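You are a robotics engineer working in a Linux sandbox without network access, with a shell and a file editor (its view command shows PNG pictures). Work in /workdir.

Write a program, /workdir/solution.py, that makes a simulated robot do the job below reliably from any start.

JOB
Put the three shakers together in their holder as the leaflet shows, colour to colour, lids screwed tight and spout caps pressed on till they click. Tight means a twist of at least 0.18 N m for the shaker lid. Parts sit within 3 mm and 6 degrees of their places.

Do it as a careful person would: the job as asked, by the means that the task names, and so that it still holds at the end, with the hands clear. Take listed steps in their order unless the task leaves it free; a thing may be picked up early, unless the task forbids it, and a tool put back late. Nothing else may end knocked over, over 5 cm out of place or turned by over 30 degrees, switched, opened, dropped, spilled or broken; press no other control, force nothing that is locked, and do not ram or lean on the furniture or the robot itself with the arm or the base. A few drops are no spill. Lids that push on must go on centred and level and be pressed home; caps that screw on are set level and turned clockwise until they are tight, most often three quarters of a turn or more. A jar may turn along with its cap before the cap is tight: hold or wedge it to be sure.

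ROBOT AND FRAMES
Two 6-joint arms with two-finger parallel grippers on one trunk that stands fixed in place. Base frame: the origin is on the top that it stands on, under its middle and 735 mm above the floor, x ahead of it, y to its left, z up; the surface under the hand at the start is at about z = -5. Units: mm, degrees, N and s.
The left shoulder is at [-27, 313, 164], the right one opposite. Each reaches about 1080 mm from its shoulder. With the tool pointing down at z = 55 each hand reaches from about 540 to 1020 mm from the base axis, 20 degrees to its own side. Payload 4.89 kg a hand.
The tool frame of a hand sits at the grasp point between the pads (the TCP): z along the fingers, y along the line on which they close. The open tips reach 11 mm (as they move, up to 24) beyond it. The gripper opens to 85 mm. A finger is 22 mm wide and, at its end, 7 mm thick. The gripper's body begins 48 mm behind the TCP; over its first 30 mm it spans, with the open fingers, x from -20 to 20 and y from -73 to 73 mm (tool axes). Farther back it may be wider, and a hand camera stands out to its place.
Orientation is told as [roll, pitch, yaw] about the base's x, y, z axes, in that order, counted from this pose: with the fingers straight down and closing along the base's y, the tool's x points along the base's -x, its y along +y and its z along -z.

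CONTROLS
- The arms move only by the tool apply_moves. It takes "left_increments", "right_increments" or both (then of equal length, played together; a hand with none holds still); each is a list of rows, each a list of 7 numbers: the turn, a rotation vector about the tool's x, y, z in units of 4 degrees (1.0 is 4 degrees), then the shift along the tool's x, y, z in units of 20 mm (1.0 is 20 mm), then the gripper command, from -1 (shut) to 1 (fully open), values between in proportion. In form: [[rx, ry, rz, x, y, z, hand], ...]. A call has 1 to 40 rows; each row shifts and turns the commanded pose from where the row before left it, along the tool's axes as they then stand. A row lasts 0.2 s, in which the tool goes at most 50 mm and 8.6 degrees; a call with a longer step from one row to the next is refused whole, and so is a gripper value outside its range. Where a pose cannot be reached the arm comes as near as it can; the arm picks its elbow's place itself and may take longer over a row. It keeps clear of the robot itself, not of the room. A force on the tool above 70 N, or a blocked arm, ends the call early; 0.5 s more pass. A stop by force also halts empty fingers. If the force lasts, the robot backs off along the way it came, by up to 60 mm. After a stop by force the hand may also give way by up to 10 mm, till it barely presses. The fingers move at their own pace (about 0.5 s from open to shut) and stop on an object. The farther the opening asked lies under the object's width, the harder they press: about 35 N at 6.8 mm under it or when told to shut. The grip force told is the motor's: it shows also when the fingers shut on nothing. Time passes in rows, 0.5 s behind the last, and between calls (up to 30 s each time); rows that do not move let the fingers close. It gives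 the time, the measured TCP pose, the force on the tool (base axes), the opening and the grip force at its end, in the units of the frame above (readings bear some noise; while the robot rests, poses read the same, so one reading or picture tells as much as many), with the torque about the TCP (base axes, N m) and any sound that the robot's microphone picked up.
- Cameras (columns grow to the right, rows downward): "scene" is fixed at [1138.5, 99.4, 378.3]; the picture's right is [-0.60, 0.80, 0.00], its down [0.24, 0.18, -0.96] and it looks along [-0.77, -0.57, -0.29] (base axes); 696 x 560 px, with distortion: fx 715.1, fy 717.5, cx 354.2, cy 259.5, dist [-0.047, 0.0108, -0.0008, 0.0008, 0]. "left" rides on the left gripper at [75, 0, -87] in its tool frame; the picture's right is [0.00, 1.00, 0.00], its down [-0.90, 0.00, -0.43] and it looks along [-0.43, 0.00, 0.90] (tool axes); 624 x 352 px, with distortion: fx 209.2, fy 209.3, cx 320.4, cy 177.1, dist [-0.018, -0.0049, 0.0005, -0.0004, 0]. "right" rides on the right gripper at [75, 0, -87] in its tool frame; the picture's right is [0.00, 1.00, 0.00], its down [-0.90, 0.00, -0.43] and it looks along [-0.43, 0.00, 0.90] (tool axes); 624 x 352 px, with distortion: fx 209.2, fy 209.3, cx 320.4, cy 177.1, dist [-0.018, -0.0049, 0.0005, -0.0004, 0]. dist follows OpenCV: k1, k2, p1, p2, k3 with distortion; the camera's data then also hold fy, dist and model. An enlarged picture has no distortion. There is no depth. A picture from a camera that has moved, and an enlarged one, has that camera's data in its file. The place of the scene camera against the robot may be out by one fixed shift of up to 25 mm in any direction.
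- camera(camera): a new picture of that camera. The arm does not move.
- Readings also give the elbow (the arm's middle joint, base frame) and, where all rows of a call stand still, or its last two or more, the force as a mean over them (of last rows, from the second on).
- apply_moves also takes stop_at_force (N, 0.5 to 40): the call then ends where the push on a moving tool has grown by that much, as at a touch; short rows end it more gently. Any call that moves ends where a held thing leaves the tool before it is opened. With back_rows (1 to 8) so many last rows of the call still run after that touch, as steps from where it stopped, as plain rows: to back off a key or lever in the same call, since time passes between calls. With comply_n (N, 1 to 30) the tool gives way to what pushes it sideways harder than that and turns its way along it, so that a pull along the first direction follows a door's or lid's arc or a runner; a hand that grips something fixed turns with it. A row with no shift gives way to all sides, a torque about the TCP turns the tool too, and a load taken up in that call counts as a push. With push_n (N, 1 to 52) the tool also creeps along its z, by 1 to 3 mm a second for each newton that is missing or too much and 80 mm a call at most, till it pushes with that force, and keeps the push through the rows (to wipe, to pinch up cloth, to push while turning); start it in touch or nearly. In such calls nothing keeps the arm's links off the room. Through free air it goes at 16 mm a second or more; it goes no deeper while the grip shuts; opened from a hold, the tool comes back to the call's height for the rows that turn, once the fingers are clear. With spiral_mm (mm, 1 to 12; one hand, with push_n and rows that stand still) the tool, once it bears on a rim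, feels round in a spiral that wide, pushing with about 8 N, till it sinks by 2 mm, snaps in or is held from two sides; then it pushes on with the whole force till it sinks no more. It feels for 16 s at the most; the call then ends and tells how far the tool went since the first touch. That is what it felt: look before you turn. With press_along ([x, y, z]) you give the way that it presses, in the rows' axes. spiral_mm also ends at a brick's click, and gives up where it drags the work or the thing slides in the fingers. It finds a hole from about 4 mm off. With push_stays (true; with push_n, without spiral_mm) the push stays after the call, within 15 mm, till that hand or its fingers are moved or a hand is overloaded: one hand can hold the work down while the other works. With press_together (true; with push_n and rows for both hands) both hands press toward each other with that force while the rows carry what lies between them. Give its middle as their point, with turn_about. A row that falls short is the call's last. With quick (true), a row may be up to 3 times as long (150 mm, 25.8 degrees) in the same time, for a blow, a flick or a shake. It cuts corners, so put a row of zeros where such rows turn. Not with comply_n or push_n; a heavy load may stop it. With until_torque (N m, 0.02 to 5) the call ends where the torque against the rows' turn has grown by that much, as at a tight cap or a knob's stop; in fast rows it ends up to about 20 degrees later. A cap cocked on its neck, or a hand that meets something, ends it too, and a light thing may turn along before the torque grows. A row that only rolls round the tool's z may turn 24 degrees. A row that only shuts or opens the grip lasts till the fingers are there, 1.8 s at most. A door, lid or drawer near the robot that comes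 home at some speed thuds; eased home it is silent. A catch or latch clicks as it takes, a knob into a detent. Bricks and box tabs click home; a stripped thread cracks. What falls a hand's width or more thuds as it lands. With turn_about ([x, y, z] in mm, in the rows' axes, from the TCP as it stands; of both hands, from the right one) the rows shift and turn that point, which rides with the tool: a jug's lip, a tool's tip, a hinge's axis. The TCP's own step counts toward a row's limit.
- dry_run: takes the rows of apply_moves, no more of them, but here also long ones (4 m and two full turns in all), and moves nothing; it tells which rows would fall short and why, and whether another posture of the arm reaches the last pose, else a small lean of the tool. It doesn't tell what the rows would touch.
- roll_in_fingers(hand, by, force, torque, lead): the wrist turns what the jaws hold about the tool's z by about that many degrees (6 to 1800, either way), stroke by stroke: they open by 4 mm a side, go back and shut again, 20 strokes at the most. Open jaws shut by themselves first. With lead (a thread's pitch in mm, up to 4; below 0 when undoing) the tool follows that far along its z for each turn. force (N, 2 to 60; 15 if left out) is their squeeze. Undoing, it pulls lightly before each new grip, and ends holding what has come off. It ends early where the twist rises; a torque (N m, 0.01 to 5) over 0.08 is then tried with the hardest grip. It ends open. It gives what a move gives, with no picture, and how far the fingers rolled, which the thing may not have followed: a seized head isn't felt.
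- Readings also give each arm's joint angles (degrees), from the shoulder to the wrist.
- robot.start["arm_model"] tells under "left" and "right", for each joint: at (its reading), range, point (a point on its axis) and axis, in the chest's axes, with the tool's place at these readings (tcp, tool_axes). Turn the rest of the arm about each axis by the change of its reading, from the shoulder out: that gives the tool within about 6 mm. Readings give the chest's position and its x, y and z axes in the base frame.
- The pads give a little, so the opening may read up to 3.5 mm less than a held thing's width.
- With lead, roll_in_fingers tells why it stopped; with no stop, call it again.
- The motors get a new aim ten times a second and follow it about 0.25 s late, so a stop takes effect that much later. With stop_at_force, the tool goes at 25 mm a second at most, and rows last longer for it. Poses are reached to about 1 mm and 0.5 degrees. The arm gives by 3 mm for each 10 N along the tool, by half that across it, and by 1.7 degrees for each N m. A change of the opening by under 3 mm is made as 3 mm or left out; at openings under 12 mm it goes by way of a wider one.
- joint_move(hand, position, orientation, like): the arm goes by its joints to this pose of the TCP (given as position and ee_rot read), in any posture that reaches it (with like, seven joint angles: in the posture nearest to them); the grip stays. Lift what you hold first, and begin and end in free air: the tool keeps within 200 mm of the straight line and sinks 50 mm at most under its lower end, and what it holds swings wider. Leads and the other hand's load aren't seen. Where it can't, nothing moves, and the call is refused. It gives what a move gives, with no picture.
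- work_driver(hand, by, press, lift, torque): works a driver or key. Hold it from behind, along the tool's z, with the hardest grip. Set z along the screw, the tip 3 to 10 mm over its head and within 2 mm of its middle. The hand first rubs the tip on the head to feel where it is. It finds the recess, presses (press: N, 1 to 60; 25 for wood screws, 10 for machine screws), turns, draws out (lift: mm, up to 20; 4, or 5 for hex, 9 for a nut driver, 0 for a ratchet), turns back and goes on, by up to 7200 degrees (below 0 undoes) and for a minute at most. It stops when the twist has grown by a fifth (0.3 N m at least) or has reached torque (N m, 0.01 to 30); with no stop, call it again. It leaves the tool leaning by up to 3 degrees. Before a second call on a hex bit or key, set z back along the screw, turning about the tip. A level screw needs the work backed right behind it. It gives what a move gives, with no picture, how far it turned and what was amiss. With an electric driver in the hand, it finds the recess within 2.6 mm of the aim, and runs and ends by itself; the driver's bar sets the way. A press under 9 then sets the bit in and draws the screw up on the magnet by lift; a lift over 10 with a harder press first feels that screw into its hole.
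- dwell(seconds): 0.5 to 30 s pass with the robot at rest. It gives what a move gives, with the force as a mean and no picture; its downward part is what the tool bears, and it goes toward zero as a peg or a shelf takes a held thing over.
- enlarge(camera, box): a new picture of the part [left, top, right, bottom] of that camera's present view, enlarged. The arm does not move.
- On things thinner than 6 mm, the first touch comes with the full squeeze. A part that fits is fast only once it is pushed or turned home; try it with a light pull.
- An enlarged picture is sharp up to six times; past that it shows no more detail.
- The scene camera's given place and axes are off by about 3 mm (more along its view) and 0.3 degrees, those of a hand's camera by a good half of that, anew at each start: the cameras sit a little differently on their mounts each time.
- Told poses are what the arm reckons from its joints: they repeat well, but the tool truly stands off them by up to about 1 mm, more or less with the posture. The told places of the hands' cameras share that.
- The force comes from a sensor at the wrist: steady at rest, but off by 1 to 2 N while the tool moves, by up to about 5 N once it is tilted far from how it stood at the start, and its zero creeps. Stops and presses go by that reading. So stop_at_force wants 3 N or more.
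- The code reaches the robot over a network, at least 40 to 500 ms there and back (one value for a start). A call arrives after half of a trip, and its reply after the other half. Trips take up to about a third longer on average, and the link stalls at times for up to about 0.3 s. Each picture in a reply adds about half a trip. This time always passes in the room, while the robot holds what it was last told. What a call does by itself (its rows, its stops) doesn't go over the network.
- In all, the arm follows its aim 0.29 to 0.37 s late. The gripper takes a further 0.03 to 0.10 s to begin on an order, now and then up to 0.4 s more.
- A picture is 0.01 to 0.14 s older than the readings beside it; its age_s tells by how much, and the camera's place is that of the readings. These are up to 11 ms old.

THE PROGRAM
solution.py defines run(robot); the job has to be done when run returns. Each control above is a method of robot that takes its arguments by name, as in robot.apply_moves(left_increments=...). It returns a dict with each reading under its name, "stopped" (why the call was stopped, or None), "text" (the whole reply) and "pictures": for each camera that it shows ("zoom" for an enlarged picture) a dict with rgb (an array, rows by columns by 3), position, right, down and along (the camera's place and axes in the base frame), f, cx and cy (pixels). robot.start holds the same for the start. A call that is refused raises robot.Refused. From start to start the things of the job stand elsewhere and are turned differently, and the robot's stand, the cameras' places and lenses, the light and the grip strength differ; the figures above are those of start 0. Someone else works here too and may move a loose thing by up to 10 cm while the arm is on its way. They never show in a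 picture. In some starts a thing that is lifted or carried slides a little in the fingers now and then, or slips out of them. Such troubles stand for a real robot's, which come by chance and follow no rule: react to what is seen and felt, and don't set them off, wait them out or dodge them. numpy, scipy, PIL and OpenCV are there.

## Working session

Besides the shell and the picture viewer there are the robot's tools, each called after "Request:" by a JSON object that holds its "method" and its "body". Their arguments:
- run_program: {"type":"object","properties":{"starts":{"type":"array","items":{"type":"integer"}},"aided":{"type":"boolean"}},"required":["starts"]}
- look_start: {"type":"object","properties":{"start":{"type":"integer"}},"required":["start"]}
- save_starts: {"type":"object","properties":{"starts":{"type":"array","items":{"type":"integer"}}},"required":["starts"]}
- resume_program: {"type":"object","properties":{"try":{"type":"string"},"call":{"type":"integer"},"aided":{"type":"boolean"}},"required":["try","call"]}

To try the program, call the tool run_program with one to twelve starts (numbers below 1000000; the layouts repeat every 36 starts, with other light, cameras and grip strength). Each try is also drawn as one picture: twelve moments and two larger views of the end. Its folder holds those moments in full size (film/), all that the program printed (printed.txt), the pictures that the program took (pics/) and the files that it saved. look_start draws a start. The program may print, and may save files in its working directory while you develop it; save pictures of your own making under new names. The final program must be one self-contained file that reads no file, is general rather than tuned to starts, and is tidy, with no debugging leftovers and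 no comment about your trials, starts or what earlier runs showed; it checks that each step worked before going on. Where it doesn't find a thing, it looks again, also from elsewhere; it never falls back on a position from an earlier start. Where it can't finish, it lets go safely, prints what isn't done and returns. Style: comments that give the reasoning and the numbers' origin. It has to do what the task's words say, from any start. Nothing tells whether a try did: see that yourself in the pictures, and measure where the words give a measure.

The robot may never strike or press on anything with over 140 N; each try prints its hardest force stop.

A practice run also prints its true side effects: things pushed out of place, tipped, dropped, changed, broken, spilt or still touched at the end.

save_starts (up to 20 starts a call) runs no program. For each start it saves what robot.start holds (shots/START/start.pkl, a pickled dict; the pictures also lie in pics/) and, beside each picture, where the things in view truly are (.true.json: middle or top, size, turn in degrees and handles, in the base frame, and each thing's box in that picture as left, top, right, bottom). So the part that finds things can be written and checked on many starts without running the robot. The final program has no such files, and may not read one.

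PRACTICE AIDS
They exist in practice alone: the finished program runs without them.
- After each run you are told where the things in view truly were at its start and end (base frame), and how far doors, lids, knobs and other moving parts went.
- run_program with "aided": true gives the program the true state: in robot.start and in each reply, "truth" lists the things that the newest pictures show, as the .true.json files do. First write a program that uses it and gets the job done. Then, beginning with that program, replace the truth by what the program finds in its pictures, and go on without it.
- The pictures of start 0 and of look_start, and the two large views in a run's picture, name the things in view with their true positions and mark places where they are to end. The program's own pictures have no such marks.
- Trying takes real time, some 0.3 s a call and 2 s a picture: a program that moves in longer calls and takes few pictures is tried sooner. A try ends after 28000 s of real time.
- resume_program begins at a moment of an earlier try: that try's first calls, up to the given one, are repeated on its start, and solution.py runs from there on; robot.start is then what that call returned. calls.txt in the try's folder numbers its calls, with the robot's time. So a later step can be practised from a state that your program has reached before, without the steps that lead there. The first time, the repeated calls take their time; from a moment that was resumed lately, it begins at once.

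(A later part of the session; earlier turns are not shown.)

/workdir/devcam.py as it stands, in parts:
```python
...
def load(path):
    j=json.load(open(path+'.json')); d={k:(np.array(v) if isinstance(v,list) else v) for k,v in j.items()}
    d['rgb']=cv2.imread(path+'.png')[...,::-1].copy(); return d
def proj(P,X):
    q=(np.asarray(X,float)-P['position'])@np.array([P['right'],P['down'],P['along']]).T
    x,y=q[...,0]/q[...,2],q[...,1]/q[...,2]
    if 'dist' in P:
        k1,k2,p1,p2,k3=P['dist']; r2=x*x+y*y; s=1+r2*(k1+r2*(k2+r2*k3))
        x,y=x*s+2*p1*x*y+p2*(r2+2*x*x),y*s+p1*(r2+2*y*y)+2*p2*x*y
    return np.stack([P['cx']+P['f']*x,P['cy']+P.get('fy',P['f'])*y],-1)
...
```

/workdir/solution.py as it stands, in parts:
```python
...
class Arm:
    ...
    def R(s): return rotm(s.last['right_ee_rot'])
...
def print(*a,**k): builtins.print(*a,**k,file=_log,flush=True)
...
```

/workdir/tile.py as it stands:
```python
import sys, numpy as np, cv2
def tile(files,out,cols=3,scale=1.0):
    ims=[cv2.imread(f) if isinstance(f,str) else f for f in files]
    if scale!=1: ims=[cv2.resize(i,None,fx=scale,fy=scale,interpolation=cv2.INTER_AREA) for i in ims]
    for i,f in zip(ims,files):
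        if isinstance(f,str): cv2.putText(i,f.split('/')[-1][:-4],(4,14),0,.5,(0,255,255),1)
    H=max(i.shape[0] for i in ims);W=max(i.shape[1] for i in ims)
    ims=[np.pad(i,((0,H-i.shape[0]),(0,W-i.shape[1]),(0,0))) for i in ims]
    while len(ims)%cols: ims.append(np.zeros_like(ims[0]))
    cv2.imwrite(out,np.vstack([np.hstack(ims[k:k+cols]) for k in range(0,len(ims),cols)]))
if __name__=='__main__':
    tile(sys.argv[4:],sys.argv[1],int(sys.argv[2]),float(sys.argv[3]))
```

```bash
cd /workdir
mkdir -p src; cat > src/10_head.py <<'E'
"""Puts three drink shakers together in their holder, in the leaflet's order:
bottles into the pockets of their colour, mixing cages into the necks, lids screwed tight,
spout caps pressed on.

The right arm does the work and its camera does all the looking. Units are mm, degrees, N and
N m, in the base frame unless a name or comment says otherwise.
"""
from dataclasses import dataclass, field, replace
from functools import cached_property
from itertools import product

import cv2
import numpy as np
from scipy import ndimage
from scipy.optimize import least_squares
from scipy.spatial.transform import Rotation

X, Y, Z = np.eye(3)
TABLE = -5.0                        # height of the work surface, as given
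COLOURS = ("red", "green", "blue")


# ------------------------------------------------------------------------------------ geometry

def turn(axis, degrees):
    """Rotation matrix about a unit axis."""
    return Rotation.from_rotvec(np.asarray(axis, float) * degrees, degrees=True).as_matrix()


def heading(degrees):
    """Level unit vector."""
    return np.array([np.cos(np.radians(degrees)), np.sin(np.radians(degrees)), 0.0])


def bearing(vector):
    return float(np.degrees(np.arctan2(vector[1], vector[0])))


def wrap(degrees, period=360.0):
    return (degrees + period / 2) % period - period / 2


def length(vectors):
    return np.linalg.norm(vectors, axis=-1)


def ramp(value, low, high):
    return np.clip((value - low) / (high - low), 0.0, 1.0)


def grid(*axes):
    """All combinations of the given values, one to a row."""
    return np.stack(np.meshgrid(*axes, indexing="ij"), -1).reshape(-1, len(axes)).astype(float)


def ring(radius, z, corner=None):
    """Points round a circle, or round a square with rounded corners of that half width."""
    angles = np.radians(np.arange(48) * 7.5 + 3.75)
    way = np.stack([np.cos(angles), np.sin(angles)], 1)
    corner = radius if corner is None else corner
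    return np.column_stack([way * corner + np.sign(way) * (radius - corner), np.full(48, z)])


@dataclass
class Box:
    """A box with rounded upright edges (a cylinder where they meet), used as an obstacle."""
    middle: np.ndarray
    axes: np.ndarray
    half: tuple
    corner: float = 0.0

    def distance(self, points):
        """Distance from the surface, below zero inside."""
        out = np.abs((points - self.middle) @ self.axes) - self.half
        side = out[..., :2] + self.corner
        side = length(np.maximum(side, 0)) + np.minimum(side.max(-1), 0) - self.corner
        both = np.stack([side, out[..., 2]], -1)
        return length(np.maximum(both, 0)) + np.minimum(both.max(-1), 0)

    def corners(self):
        return self.middle + (grid((-1, 1), (-1, 1), (-1, 1)) * self.half) @ self.axes.T


# ----------------------------------------------------------------------------------- the things

@dataclass(frozen=True, eq=False)
class Kind:
    """The shape of a part, about its axis, with z = 0 at its foot (measured in close-ups)."""
    name: str
    radius: float
    corner: float       # radius of its upright edges; equal to radius for round parts
    height: float
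    pieces: tuple       # convex pieces, each a cloud of points; together they give the outline
    creases: tuple      # (radius, z) of circles that show as edges from above
    blob: tuple         # from afar: radius surely inside, radius surely outside, lowest z, top z
    width: float = 0.0  # what the jaws close on
    tips: float = 0.0   # height over its foot to which the finger tips go
    floor: float = 0.0  # height over its foot of what the tips must not touch


def stack(*rings):
    return np.vstack([ring(*r) for r in rings])


BOTTLE = Kind("bottle", 26, 9, 120,
              (stack((22, 0, 6), (25, 1.5, 8), (26, 5, 9), (26, 94, 9), (25, 98, 10), (22, 104)),
               stack((22, 100), (22, 120))),
              ((18.6, 120), (22, 120)), (19, 38, 8, 98), width=52, tips=68)
CAGE = Kind("cage", 21, 21, 34,
            (stack((21, 18), (21, 20)), stack((15.5, 0), (17.5, 18)),
             stack((4.7, 20), (4.7, 32), (3.2, 34))),
            ((21, 20),), (16, 27, 17, 20), width=9, tips=21.8, floor=20)
LID = Kind("lid", 27, 27, 35,
           (stack((26.8, 0), (26.8, 18), (25.3, 20)), stack((10, 20), (10, 34), (9, 35))),
           ((6.4, 35),), (22, 33, 0, 19), width=54, tips=3.5)
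CAP = Kind("cap", 14, 14, 19, (stack((14, 0), (14, 17.5), (12.6, 19)),),
           ((12.6, 19),), (9, 20, 0, 18), width=28, tips=3.5)
DOT = Kind("dot", 8, 8, 0, (stack((8, 0)),), (), (4.5, 12, 0, 0))


@dataclass(eq=False)
class Part:
    """A part and where it is believed to be: the middle of its foot, and its axes."""
    kind: Kind
    colour: str
    foot: np.ndarray
    axes: np.ndarray = field(default_factory=lambda: np.eye(3))

    def __str__(self):
        return f"{self.colour} {self.kind.name}"

    def points(self, own):
        return self.foot + own @ self.axes.T

    @property
    def middle(self):
        return self.points(Z * self.kind.height / 2)

    @property
    def tilt(self):
        return float(np.degrees(np.arccos(np.clip(self.axes[2, 2], -1, 1))))

    @property
    def box(self):
        kind = self.kind
        return Box(self.middle, self.axes, (kind.radius, kind.radius, kind.height / 2),
                   kind.corner)


@dataclass
class Holder:
    """The block with three pockets in a row, each with a colour dot before it (measured)."""
    dot: np.ndarray     # the middle dot
    yaw: float          # direction of the row; the pockets lie to the right of it
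    order: tuple        # the dots' colours along the row

    TOP = TABLE + 36.0
    FLOOR = TABLE + 6.0
    PITCH = 88.0
    DOT_TO_POCKET = 39.4

    @property
    def front(self):
        return heading(self.yaw + 90)

    def dot_of(self, colour):
        return self.dot + heading(self.yaw) * self.PITCH * (self.order.index(colour) - 1)

    def pocket_of(self, colour):
        return self.dot_of(colour) - self.front * self.DOT_TO_POCKET + Z * (self.FLOOR - self.TOP)

    @property
    def boxes(self):
        """The 260 x 90 block, and the low tabs that bolt it down."""
        axes = turn(Z, self.yaw)
        return [Box(self.dot + axes @ [0, -32.7, -18], axes, (130, 45, 18)),
                Box(self.dot + axes @ [0, -47, -32], axes, (150, 11, 4))]


@dataclass
class Leaflet:
    """An A3 board that leans back from its lower edge, on a stand 193 deep (measured)."""
    edge: np.ndarray    # middle of the lower edge
    yaw: float          # direction of that edge; the board leans to the right of it

    LEAN = 26.8

    @property
    def board(self):
        axes = turn(Z, self.yaw) @ turn(X, self.LEAN)
        return Box(self.edge + axes @ [0, -1.5, 148.5], axes, (210, 1.5, 148.5))

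    @property
    def boxes(self):
        axes = turn(Z, self.yaw)
        return [self.board, Box(self.edge + axes @ [0, -97, 2], axes, (210, 96, 2))]


# ------------------------------------------------------------------------------------- the hand

DOWN = np.diag([-1.0, 1.0, -1.0])   # the tool's axes at roll = pitch = yaw = 0
OPEN = 85.0


@dataclass
class Pose:
    """A pose of the tool with its jaws' line level.

    yaw is not wrapped, as the wrist's range spans nearly a full turn. lean turns the tool about
    the jaws' line; above zero it lifts the camera's side.
    """
    at: np.ndarray
    yaw: float
    lean: float = 0.0

    @cached_property
    def axes(self):
        return turn(Z, self.yaw) @ DOWN @ turn(Y, self.lean)

    def points(self, own):
        return self.at + np.asarray(own, float) @ self.axes.T

    def moved(self, shift):
        return replace(self, at=self.at + shift)

    def at_height(self, z):
        return self.moved(Z * (z - self.at[2]))

    def toward(self, other, share):
        return Pose(self.at + (other.at - self.at) * share,
                    self.yaw + (other.yaw - self.yaw) * share,
                    self.lean + (other.lean - self.lean) * share)


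def tip_reach(gap):
    """How far the tips stand beyond the TCP: they swing on 57 mm links, from 24 shut to 11 open."""
    return float(np.sqrt(57.15 ** 2 - (gap / 2 - 6.3) ** 2) - 33.0)


def hand_outline(gap):
    """Convex clouds (tool frame) that cover what the hand's camera sees of the hand."""
    tip, face = tip_reach(gap), gap / 2
    clouds = [grid((-22, 22), (-34, 34), (-47, -60))]
    for side in (-1, 1):
        pad = grid((-12, 12), (face - 1, face + 13), (tip + 1, tip - 42))
        links = np.vstack([grid((-20, 20), (face + 1, face + 32), (tip - 37, tip - 52)),
                           grid((-20, 20), (8, 74), (-62,))])
        clouds += [pad * [1, side, 1], links * [1, side, 1]]
    return clouds


def hand_balls(gap):
    """Balls (x, y, z, radius; tool frame) that cover the hand, as measured in side views."""
    tip, face, shut = tip_reach(gap), gap / 2, OPEN - gap
    finger = [(x, face + r - 1, tip - back, r) for x in (-6, 6)
              for back, r in ((5, 5), (13, 7), (23, 7.5), (33, 7.5))]
    for x in (-7, 7):
        finger += list(np.linspace((x, face + 18, tip - 49, 13),
                                   (x, 61 - shut / 10, shut / 5 - 78, 13), 4))
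        finger += list(np.linspace((x, face + 8, tip - 47, 13), (x, 18, -72, 13), 3))
    body = [(0, 0, z, 39) for z in (-87, -115, -145, -175, -205)]
    side_box = [(-37, 0, -77, 22), (-37, 0, -93, 22)]
    camera = [(78, 0, -92, 23), (50, 0, -105, 12)]
    return np.vstack([finger, np.array(finger) * [1, -1, 1, 1], body, side_box, camera])


E
cat > src/20_see.py <<'E'
# -------------------------------------------------------------------------------------- pictures

def chroma(rgb):
    """log(R/G) and log(B/G): they keep their values in shade. The 6 calms the dark pixels."""
    logs = np.log(np.asarray(rgb, np.float32) + 6)
    return logs[..., [0, 2]] - logs[..., [1]]


@dataclass
class Lens:
    """What is learnt about the hand's camera at a start."""
    white: np.ndarray = field(default_factory=lambda: np.zeros(2))      # chroma of white
    error: np.ndarray = field(default_factory=lambda: np.zeros(6))      # shift, turn; own axes


class View:
    """A picture of the hand's camera, with the hand's pose and opening at that moment."""

    def __init__(self, picture, lens, hand, gap):
        self.picture, self.lens, self.hand, self.gap = picture, lens, hand, gap
        self.rgb = cv2.GaussianBlur(np.asarray(picture["rgb"], np.float32), (0, 0), 0.7)
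        self.told_axes = np.array([picture[k] for k in ("right", "down", "along")], float).T
        self.masks = {}

    def camera(self, error=None):
        """The camera's place and axes, with its mounting error taken out."""
        error = self.lens.error if error is None else error
        return (self.picture["position"] + self.told_axes @ error[:3],
                self.told_axes @ Rotation.from_rotvec(error[3:], degrees=True).as_matrix())

    @property
    def eye(self):
        return self.camera()[0]

    def project(self, points, error=None):
        eye, axes = self.camera(error)
        own = (points - eye) @ axes
        flat = own[..., :2] / np.maximum(own[..., 2:], 1.0)
        picture = self.picture
        if picture.get("dist") is not None:
            k1, k2, p1, p2, _ = picture["dist"]
            x, y = np.moveaxis(flat, -1, 0)
            r2 = np.minimum(x * x + y * y, 4.0)     # the polynomial folds back outside the picture
            gain = 1 + r2 * (k1 + r2 * k2)
            flat = np.stack([x * gain + 2 * p1 * x * y + p2 * (r2 + 2 * x * x),
                             y * gain + p1 * (r2 + 2 * y * y) + 2 * p2 * x * y], -1)
        focal = [picture["f"], picture.get("fy", picture["f"])]
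        return flat * focal + [picture["cx"], picture["cy"]]

    def pixels_per_mm(self, point):
        eye, axes = self.camera()
        return self.picture["f"] / max((point - eye) @ axes[:, 2], 1.0)

    def read(self, image, pixels):
        """The image's values at these pixels; 0 outside it."""
        flat = np.clip(pixels, -9, 9999).reshape(-1, 2).astype(np.float32)
        # remap takes fewer than 32767 columns, so the list is folded
        folded = np.resize(flat, (len(flat) // 1024 + 1, 1024, 2))
        values = cv2.remap(image, folded, None, cv2.INTER_LINEAR)
        return values.reshape(-1, *image.shape[2:])[:len(flat)].reshape(
            pixels.shape[:-1] + image.shape[2:])

    def cover(self, clouds):
        """Mask of what these convex clouds of points hide."""
        mask = np.zeros(self.rgb.shape[:2], np.float32)
        for cloud in clouds:
            pixels = np.clip(self.project(cloud), -20000, 20000).round().astype(np.int32)
            cv2.fillConvexPoly(mask, cv2.convexHull(pixels), 1.0)
        return mask

    @cached_property
    def clear(self):
        """1 where the hand does not hide the view."""
        return 1 - self.cover([self.hand.points(cloud) for cloud in hand_outline(self.gap)])

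    def mask(self, colour):
        """How much each pixel looks like that colour, from 0 to 1.

        Against white, wood lies along a = -0.3 b from b = -0.15 down; red has a > 0.4, green
        a < -0.2 and blue b > 0.25. The ramps sit half way.
        """
        if colour not in self.masks:
            a, b = np.moveaxis(chroma(self.rgb) - self.lens.white, -1, 0)
            light = self.rgb.max(-1) / np.percentile(self.rgb.max(-1), 80)
            off_wood = a + 0.32 * np.minimum(b, 0)
            if colour == "red":
                mask = ramp(off_wood, 0.10, 0.26)
            elif colour == "green":
                mask = ramp(-off_wood, 0.06, 0.17) * ramp(-b, -0.06, 0.02)
            elif colour == "blue":
                mask = ramp(b, 0.10, 0.24) * ramp(-a, -0.08, 0.0)
            elif colour == "white":
                mask = (ramp(b, -0.15, -0.08) * ramp(-b, -0.20, -0.12)
                        * ramp(-np.abs(off_wood), -0.13, -0.07) * ramp(light, 0.2, 0.3))
            else:
                mask = (ramp(-b, 0.11, 0.18) * ramp(-np.abs(off_wood), -0.16, -0.09)
                        * ramp(light, 0.17, 0.27))
            self.masks[colour] = mask.astype(np.float32)
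        return self.masks[colour]


def white_from_table(views):
    """The camera's colour cast. Most of what lies under the views is the table, and white is
    less red (-0.10) and more blue (+0.30) than its wood."""
    ground = grid(np.arange(330, 760, 6), np.arange(-560, -240, 6), [TABLE])
    seen = []
    for view in views:
        pixels = view.project(ground)
        seen.append(view.read(view.rgb, pixels)[view.read(view.clear, pixels) > 0.9])
    return np.median(chroma(np.vstack(seen)), 0) + [-0.10, 0.30]


# ---------------------------------------------------------------------- finding things from afar

def blob_scores(views, kind, colour, feet, hidden=()):
    """For each foot, how well an upright part there explains the views, from -1 to 1.

    It is the share of the colour just inside the part's outline less that just outside. Pixels
    of the other parts' colours and those behind the hidden clouds are no evidence either way.
    Near views count more. Glare and drawings fail, as they agree with one view only.
    """
    inner, outer, low, top = kind.blob
    ways = np.array([heading(a) for a in range(0, 360, 30)])
    total, weight = np.zeros(len(feet)), np.full(len(feet), 0.15)
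    for view in views:
        known = view.clear * (1 - view.cover(hidden))
        for other in COLOURS:
            if other != colour:
                known = known * (1 - view.mask(other))
        layers = np.dstack([view.mask(colour) * known, known])
        # Of an upright body, the outline is the top edge on the far side, the foot on the near
        far = (feet - view.eye) @ ways.T + kind.radius > 0
        rim = feet[:, None] + Z * np.where(far, top, low)[..., None]
        core = feet[:, None] + ways[::3] * inner / 2 + Z * np.linspace(low, top, 4)[:, None]
        inside = view.read(layers, view.project(np.hstack([rim + ways * inner, core]))).mean(1)
        outside = view.read(layers, view.project(rim + ways * outer)).mean(1)
        score = (inside[:, 0] / np.maximum(inside[:, 1], 0.3)
                 - outside[:, 0] / np.maximum(outside[:, 1], 0.3))
        trust = (inside[:, 1] * outside[:, 1]) ** 2 * (420 / length(feet - view.eye)) ** 3
        total += trust * score
        weight += trust
    return total / weight


def find_blobs(views, kind, colour, area, z=TABLE, hidden=(), least=0.3):
    """Where in the area (x0, x1, y0, y1) such a part may stand: (score, part), best first."""
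    step = min(kind.radius / 3, 5.0)
    feet = grid(np.arange(area[0], area[1], step), np.arange(area[2], area[3], step), [z])
    # Only places whose middle shows the colour in some view are worth the full test
    middles = feet + Z * kind.blob[3]
    feet = feet[np.max([v.read(v.mask(colour), v.project(middles)) for v in views], 0) > 0.3]
    found = []
    scores = blob_scores(views, kind, colour, feet, hidden) if len(feet) else np.zeros(1)
    while scores.max() > least and len(found) < 8:
        best = scores.argmax()
        apart = length(feet - feet[best])
        plateau = (apart < kind.radius) & (scores > scores[best] - 0.06)
        found.append((float(scores[best]), Part(kind, colour, feet[plateau].mean(0))))
        scores[apart < 2 * kind.radius] = -1
    return found


def find_holder(views, area):
    """The holder is where a red, a green and a blue dot lie in a row at the right spacing."""
    dots = [find_blobs(views, DOT, c, area, Holder.TOP, least=0.25) for c in COLOURS]
    best, most = None, 0.0
    for trio in product(*dots):
        for k in range(3):
            first, middle, last = (trio[(k + i) % 3][1] for i in range(3))
            span = last.foot - first.foot
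            crooked = length(middle.foot - first.foot - span / 2)
            score = sum(s for s, _ in trio)
            if abs(length(span) - 2 * Holder.PITCH) < 8 and crooked < 6 and score > most:
                order = (first.colour, middle.colour, last.colour)
                best, most = Holder(middle.foot, bearing(span), order), score
    if best is None:
        return None

    def pocket_light(holder):
        spots = np.vstack([holder.pocket_of(c) + grid((-18, 0, 18), (-18, 0, 18), [30])
                           for c in COLOURS])
        pixels = [view.project(spots) for view in views]
        return np.median(np.concatenate([v.read(v.rgb, p)[v.read(v.clear, p) > 0.9, 1]
                                         for v, p in zip(views, pixels)]))

    # The pockets lie on the darker side of the dots
    return min(best, Holder(best.dot, wrap(best.yaw + 180), best.order[::-1]), key=pocket_light)


def find_leaflet(views, holder):
    """Fits the board behind the holder: paper just inside its border, none just outside."""
    along, up = np.linspace(-190, 190, 12), np.linspace(30, 200, 5)
    inside = np.vstack([grid(along, [0], [8]), grid((-203, 203), [0], up),
                        grid(along[::3], [0], up)]) @ turn(X, Leaflet.LEAN).T
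    outside = np.vstack([grid(along, [7], [0]),
                         grid((-219, 219), [0], up) @ turn(X, Leaflet.LEAN).T])

    def best_of(edges, yaws):
        table = np.zeros((len(yaws), len(edges)))
        for row, yaw in zip(table, yaws):
            for own, sign in ((inside, 1), (outside, -1)):
                spots = edges[:, None] + own @ turn(Z, yaw).T
                paper, seen = sum(v.read(np.dstack([v.mask("white") * v.clear, v.clear]),
                                         v.project(spots)).sum(1) for v in views).T
                row += sign * paper / (seen + 5)
        k, j = np.unravel_index(table.argmax(), table.shape)
        return Leaflet(edges[j], yaws[k]), table.max()

    behind = grid(np.arange(-200, 201, 16), np.arange(-300, -80, 8), [0])
    rough, _ = best_of(holder.dot + Z * (TABLE - Holder.TOP) + behind @ turn(Z, holder.yaw).T,
                       holder.yaw + np.arange(-24, 25, 4))
    near = grid(np.arange(-20, 21, 4), np.arange(-10, 11, 2), [0])
    fine, score = best_of(rough.edge + near @ turn(Z, rough.yaw).T, rough.yaw + np.arange(-4, 5))
    return fine if score > 0.3 else None


# --------------------------------------------------------------------- measuring from close by

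def outline(view, part):
    """Points along the part's edges in the view: own coordinates, the outward normal in the
    picture, and whether the point lies on the outline rather than on a crease."""
    spacing = 1.2 * view.pixels_per_mm(part.middle)
    hulls = []
    clouds = list(part.kind.pieces)
    if (view.eye - part.middle) @ part.axes[:, 2] > part.kind.height / 2:
        clouds += [ring(*crease) for crease in part.kind.creases]
    for cloud in clouds:
        pixels = view.project(part.points(cloud))
        order = cv2.convexHull(pixels.astype(np.float32), returnPoints=False)[:, 0]
        sides = np.roll(pixels[order], -1, 0) - pixels[order]
        normals = sides[:, ::-1] * [1, -1] / np.maximum(length(sides), 1e-6)[:, None]
        hulls.append((cloud[order], pixels[order], length(sides), normals))
    result = []
    for k, (own, _, sides, normals) in enumerate(hulls):
        ends = np.concatenate([[0], np.cumsum(sides)])
        marks = np.arange(0, ends[-1], spacing)
        side = np.searchsorted(ends, marks, "right") - 1
        share = ((marks - ends[side]) / sides[side])[:, None]
        points = own[side] * (1 - share) + np.roll(own, -1, 0)[side] * share
        pixels = view.project(part.points(points))
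        keep = np.ones(len(points), bool)
        is_outline = k < len(part.kind.pieces)
        for j, (_, corners, _, outward) in enumerate(hulls[:len(part.kind.pieces)]):
            if is_outline and j != k:
                keep &= (pixels @ outward.T - (corners * outward).sum(1)).max(1) > 0
        result.append((points[keep], normals[side][keep], np.full(keep.sum(), is_outline)))
    return [np.concatenate(column) for column in zip(*result)]


def edge_evidence(view, part, reach):
    """Searches across each edge, reach mm to both sides, for a step in the picture.

    Gives the points, their pixels and normals, the offsets tried (pixels), and for each point
    and offset how much it looks like the part's edge, from 0 to 1.
    """
    own, normals, is_outline = outline(view, part)
    scale = view.pixels_per_mm(part.middle)
    pixels = view.project(part.points(own))
    seen = np.min([view.read(view.clear, pixels + normals * scale * t) for t in (-1, 0, 1)], 0)
    own, normals, is_outline, pixels = (a[seen > 0.9] for a in (own, normals, is_outline, pixels))
    step = 0.15 * scale
    count = int(reach / 0.15)
    offsets = np.arange(-count, count + 1) * step
    line = pixels[:, None] + normals[:, None] * offsets[:, None]

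    def beside(image, mm):
        return view.read(image, line + normals[:, None] * max(abs(mm) * scale, 1.2) * np.sign(mm))

    tones = np.sqrt(view.rgb + 6)       # in square roots the grain is about even, dark or light
    contrast = length(beside(tones, 0.3) - beside(tones, -0.3))
    mask = view.mask(part.colour)
    inner, outer = beside(mask, -0.9), beside(mask, 0.9)
    # An outline has the part's colour inside and mostly another outside; a crease has it beside
    fitting = np.where(is_outline[:, None], inner * (1 - 0.6 * outer),
                       0.6 * np.maximum(inner, outer))
    visible = np.minimum(beside(view.clear, 0.9), beside(view.clear, -0.9))
    return own, pixels, normals, offsets, contrast / (contrast + 1.2) * fitting * visible


def nudged(part, freedoms, amounts):
    """The part moved by so many sigmas in each freedom: (shift, turn about its middle)."""
    shift, spin = np.tensordot(amounts, freedoms, 1)
    spin = Rotation.from_rotvec(spin, degrees=True).as_matrix()
    return replace(part, foot=part.middle + shift + spin @ (part.foot - part.middle),
                   axes=spin @ part.axes)


def slide(direction, sigma):
    return np.array([direction * sigma, np.zeros(3)])


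def swing(axis, sigma):
    return np.array([np.zeros(3), axis * sigma])


def fit_edges(views, guess, freedoms, reaches=(4, 3, 2, 1.2, 0.9)):
    """Moves the part, within its freedoms, till its edges lie on steps in the pictures.

    Gives the part and the share of its visible edge that has a step within half a millimetre.
    """
    freedoms = np.array(freedoms)
    amounts = np.zeros(len(freedoms))
    for reach in reaches:
        part = nudged(guess, freedoms, amounts)
        trials = [nudged(guess, freedoms, amounts + 0.01 * one) for one in np.eye(len(amounts))]
        slopes, misses, weights = [], [], []
        for view in views:
            own, pixels, normals, offsets, evidence = edge_evidence(view, part, reach)
            scale = view.pixels_per_mm(part.middle)
            best = (evidence * (1 - 0.3 * (offsets / offsets[-1]) ** 2)).argmax(1)
            misses.append(offsets[best] / scale)
            weights.append(ramp(evidence.max(1), 0.1, 0.6))
            slopes.append(np.column_stack([((view.project(t.points(own)) - pixels) * normals).sum(1)
                                           for t in trials]) / (0.01 * scale))
        slopes, misses, weights = map(np.concatenate, (slopes, misses, weights))
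        if weights.sum() < 8:
            return guess, 0.0
        step = np.zeros(len(amounts))
        for spread in reach * np.array([1, 0.6, 0.4, 0.25, 0.2, 0.2]):
            trust = weights / (1 + ((misses - slopes @ step) / spread) ** 2) ** 2
            step = np.linalg.solve(slopes.T * trust @ slopes + 0.5 * np.eye(len(step)),
                                   slopes.T @ (trust * misses) - 0.5 * amounts)
        amounts += step
    part = nudged(guess, freedoms, amounts)
    return part, edge_match(views, part)


def edge_match(views, part):
    steps = np.concatenate([edge_evidence(view, part, 0.5)[4].max(1) for view in views])
    return float(ramp(steps, 0.1, 0.35).mean()) if len(steps) > 20 else 0.0


def fit_upright(views, guess):
    """Measures a part that stands on something level. A bottle's turn is tried all round."""
    freedoms = [slide(X, 6), slide(Y, 6)]
    if guess.kind is not BOTTLE:
        return fit_edges(views, guess, freedoms, (6, 4, 3, 2, 1.2, 0.9))
    return max((fit_edges(views, replace(guess, axes=turn(Z, yaw) @ guess.axes),
                          freedoms + [swing(Z, 20)], (7, 5, 4, 3, 2, 1.2, 0.9))
                for yaw in (0, 30, 60)), key=lambda fit: fit[1])


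def calibrate(views, holder, lens):
    """Measures the holder and the camera's mounting error together, from the dots.

    The views are taken round one point with the wrist turned, so an error of the camera moves
    the dots in a circle. Gives the holder and the scatter (mm) that is left.
    """
    sights = []
    for view, colour in product(views, COLOURS):
        dot, match = fit_edges([view], Part(DOT, colour, holder.dot_of(colour)),
                               [slide(X, 6), slide(Y, 6)], (7, 5, 3, 2, 1.2, 0.9))
        if match > 0.8:
            sights.append((view, colour, view.project(dot.foot)))
    if len(sights) < 7:
        return holder, np.inf

    def holder_at(values):
        return Holder(holder.dot + [*values[6:8], 0], holder.yaw + values[8], holder.order)

    def misses(values):
        dots = [holder_at(values).dot_of(colour) for _, colour, _ in sights]
        seen = [(view.project(dot, values[:6]) - pixel) / view.pixels_per_mm(dot)
                for dot, (view, _, pixel) in zip(dots, sights)]
        # The mount is told to be good to about 1.7 mm and 0.17 degrees, a sight to 0.15 mm
        return np.concatenate([*seen, 0.15 * values[:6] / np.repeat([1.7, 0.17], 3)])

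    best = least_squares(misses, np.zeros(9), loss="soft_l1", f_scale=0.3)
    lens.error = best.x[:6]
    return holder_at(best.x), float(np.std(best.fun))


E
cat > devview.py <<'E'
import glob, json, numpy as np, cv2
from devcam import load
from tile import tile
src=''.join(open(f).read() for f in sorted(glob.glob('/workdir/src/*.py')))
exec(compile(src,'solution_all','exec'),globals())
CAMT=np.array([[0,1,0],[-.9026,0,-.4305],[-.4305,0,.9026]]).T
def mkview(path,lens,gap=85.):
    P=load(path); M=np.array([P['right'],P['down'],P['along']]).T; R=M@CAMT.T
    yaw=np.degrees(np.arctan2(-R[0,1],R[1,1])); own=(turn(Z,yaw)@DOWN).T@R[:,2]
    return View(P,lens,Pose(P['position']-R@[75,0,-87],yaw,np.degrees(np.arctan2(own[0],own[2]))),gap)
def overlay(view,parts,txt='',hand=True,gain=1):
    im=np.clip(np.asarray(view.picture['rgb'])[...,::-1].astype(float)*gain,0,255).astype(np.uint8).copy()
    if hand:
        cs,_=cv2.findContours((view.clear<.5).astype(np.uint8),cv2.RETR_LIST,cv2.CHAIN_APPROX_SIMPLE); cv2.drawContours(im,cs,-1,(255,128,0),1)
    for p in parts:
        own,n,o=outline(view,p)
        for q,oo in zip(view.project(p.points(own)),o):
            if np.all(np.abs(q)<5000): cv2.circle(im,(int(q[0]*16),int(q[1]*16)),10,(0,255,255) if oo else (255,0,255),-1,shift=4)
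    cv2.putText(im,txt,(4,im.shape[0]-6),0,.5,(0,0,0),3);cv2.putText(im,txt,(4,im.shape[0]-6),0,.5,(255,255,255),1)
    return im
E
cat > t.py <<'E'
from devview import *
import time
T=json.load(open('truth.json')); AREA=(130,1020,-800,-130); ims=[]
for s in (0,4,6,7,8,13,19,22,25,29,32,34):
    t0=time.time()
    lens=Lens(); V=[mkview(f[:-4],lens) for f in sorted(glob.glob(f'runs/008_start{s}/pics/*right.png'))[1:]]
    lens.white=white_from_table(V)
    h=find_holder(V,AREA); l=find_leaflet(V,h)
    tl=[t for t in T[str(s)] if t['name']=='leaflet']
    e=None
    if tl:
        y=tl[0]['yaw']+180; e=np.array(tl[0]['centre'])+heading(y+90)*96.5; e=((l.edge-e)[:2].round(),round(wrap(l.yaw-y),1))
    out=[]
    for kind,n in ((BOTTLE,'shaker bottle'),(LID,'shaker lid'),(CAP,'spout cap'),(CAGE,'mixing cage')):
        tr=np.array([t['centre'][:2] for t in T[str(s)] if t['name']==n]); good=[];bad=[]
        for c in (COLOURS if kind is not CAGE else ['white']):
            for sc,p in find_blobs(V,kind,c,AREA,hidden=[l.board.corners()]):
                d=length(tr-p.foot[:2]).min()
                (good if d<15 else bad).append(f'{sc:.2f}/{d:.0f}' if d<15 else (round(sc,2),c[0],*map(int,p.foot[:2])))
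        out.append(f'{kind.name} {" ".join(good)} {max(bad) if bad else ""}')
    print(s,h.dot[:2].round(),round(h.yaw),h.order[0],e,' | '.join(out),round(time.time()-t0,1))
    if s in(8,6):
        for v in V[:6:2]:
            im=overlay(v,[]); cv2.polylines(im,[cv2.convexHull(v.project(l.board.corners()).astype(np.int32))],True,(0,0,255)); ims.append(im)
tile(ims,'view/a.png',3)
E
python3 t.py
```

```text
0 [ 513. -459.] 0 blue (array([-5., -2.]), np.float64(0.0)) bottle 0.88/2 0.85/2 0.76/6 (0.56, 'r', 734, -544) | lid 0.95/2 0.92/3 0.84/2 (0.77, 'r', 930, -520) | cap 0.93/3 0.95/2 0.86/4 (0.46, 'r', 731, -554) | cage 0.87/3 0.87/4 0.82/3 (0.63, 'w', 1012, -550) 2.0
4 [ 465. -461.] 0 blue (array([-9., -4.]), np.float64(1.3)) bottle 0.86/2 0.88/2 0.51/6 (0.51, 'r', 613, -250) | lid 0.92/3 0.86/0 0.83/3 (0.81, 'r', 880, -522) | cap 0.86/1 0.95/2 0.84/1 (0.48, 'g', 540, -417) | cage 0.92/0 0.92/0 0.91/1 (0.6, 'w', 961, -551) 1.8
6 [ 613. -463.] 0 blue (array([-11.,   0.]), np.float64(0.0)) bottle 0.80/2 0.84/4 0.81/3 (0.57, 'g', 555, -337) | lid 0.88/4 0.93/4 0.78/5 (0.57, 'g', 840, -482) | cap 0.81/4 0.94/2 0.77/2 (0.5, 'b', 735, -409) | cage 0.93/4 0.91/4 0.89/4 (0.43, 'w', 371, -153) 1.7
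7 [ 465. -463.] 0 blue (array([-9., -4.]), np.float64(1.3)) bottle 0.88/2 0.85/4 0.84/4 (0.44, 'b', 645, -292) | lid 0.94/2 0.79/4 0.86/1 (0.76, 'r', 882, -522) | cap 0.91/3 0.95/2 0.85/2 (0.47, 'b', 653, -307) | cage 0.95/3 0.88/3 0.84/2 (0.53, 'w', 962, -552) 1.7
8 [ 465. -463.] 0 blue (array([ 1., -5.]), np.float64(-0.9)) bottle 0.84/3 0.83/5 0.65/4 (0.51, 'r', 643, -377) | lid 0.95/2 0.92/3 0.91/2 (0.81, 'r', 882, -525) | cap 0.95/3 0.90/2 0.92/3 (0.47, 'b', 763, -686) | cage 0.94/4 0.94/3 0.91/4 (0.55, 'w', 961, -553) 1.8
13 [ 611. -463.] 0 blue (array([-11.,  -8.]), np.float64(1.1)) bottle 0.87/3 0.79/3 0.76/7 (0.45, 'g', 351, -381) | lid 0.90/4 0.89/4 0.79/5 (0.5, 'r', 415, -482) | cap 0.93/5 0.93/5 0.86/4 (0.49, 'r', 1016, -536) | cage 0.95/6 0.94/7 0.93/5 (0.48, 'w', 370, -153) 1.8
19 [ 462. -462.] 0 blue (array([-10.,  -1.]), np.float64(0.0)) bottle 0.83/4 0.84/5 0.81/6 (0.57, 'b', 562, -305) | lid 0.86/5 0.88/4 0.84/4 (0.76, 'r', 877, -522) | cap 0.94/3 0.88/6 0.75/3 (0.47, 'b', 563, -300) | cage 0.94/5 0.94/3 0.88/5 (0.54, 'w', 957, -552) 1.7
22 [ 564. -465.] 0 blue (array([ 3., -7.]), np.float64(-1.0)) bottle 0.88/3 0.91/4 0.72/3 (0.59, 'r', 732, -577) | lid 0.95/3 0.91/5 0.78/3 (0.66, 'r', 982, -525) | cap 0.89/4 0.94/4 0.91/5 (0.49, 'b', 823, -245) | cage 0.95/4 0.92/5 0.90/5 (0.52, 'w', 960, -505) 1.7
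25 [ 467. -460.] 0 blue None bottle 0.83/2 0.91/5 0.73/10 (0.5, 'r', 713, -218) | lid 0.92/1 0.91/3 0.83/0 (0.83, 'r', 882, -520) | cap 0.85/3 0.95/3 0.80/3 (0.46, 'b', 656, -356) | cage 0.86/2 0.85/5 0.79/2 (0.62, 'w', 961, -551) 1.7
29 [ 516. -511.] 0 blue (array([-1., -3.]), np.float64(-1.0)) bottle 0.86/1 0.87/2 0.75/5 (0.55, 'r', 775, -553) | lid 0.94/2 0.92/2 0.88/3 (0.69, 'r', 935, -572) | cap 0.91/2 0.95/2 0.91/3 (0.46, 'b', 238, -502) | cage 0.94/2 0.87/2 0.85/2 (0.56, 'w', 1015, -607) 1.7
32 [ 465. -461.] 0 blue (array([-3., -3.]), np.float64(0.4)) bottle 0.74/1 0.79/2 0.85/2 (0.49, 'r', 673, -344) | lid 0.94/1 0.92/2 0.78/3 (0.71, 'r', 883, -521) | cap 0.63/1 0.93/2 0.76/1 (0.45, 'r', 868, -523) | cage 0.92/3 0.92/2 0.91/3 (0.51, 'w', 962, -550) 1.8
34 [ 515. -460.] 0 blue (array([-5.,  0.]), np.float64(0.0)) bottle 0.90/4 0.91/3 0.72/4 (0.62, 'r', 757, -302) | lid 0.94/0 0.91/2 0.84/0 (0.76, 'r', 932, -520) | cap 0.77/2 0.95/2 0.91/1 (0.47, 'b', 698, -536) | cage 0.92/1 0.92/2 0.90/1 (0.66, 'w', 1015, -550) 1.9
```

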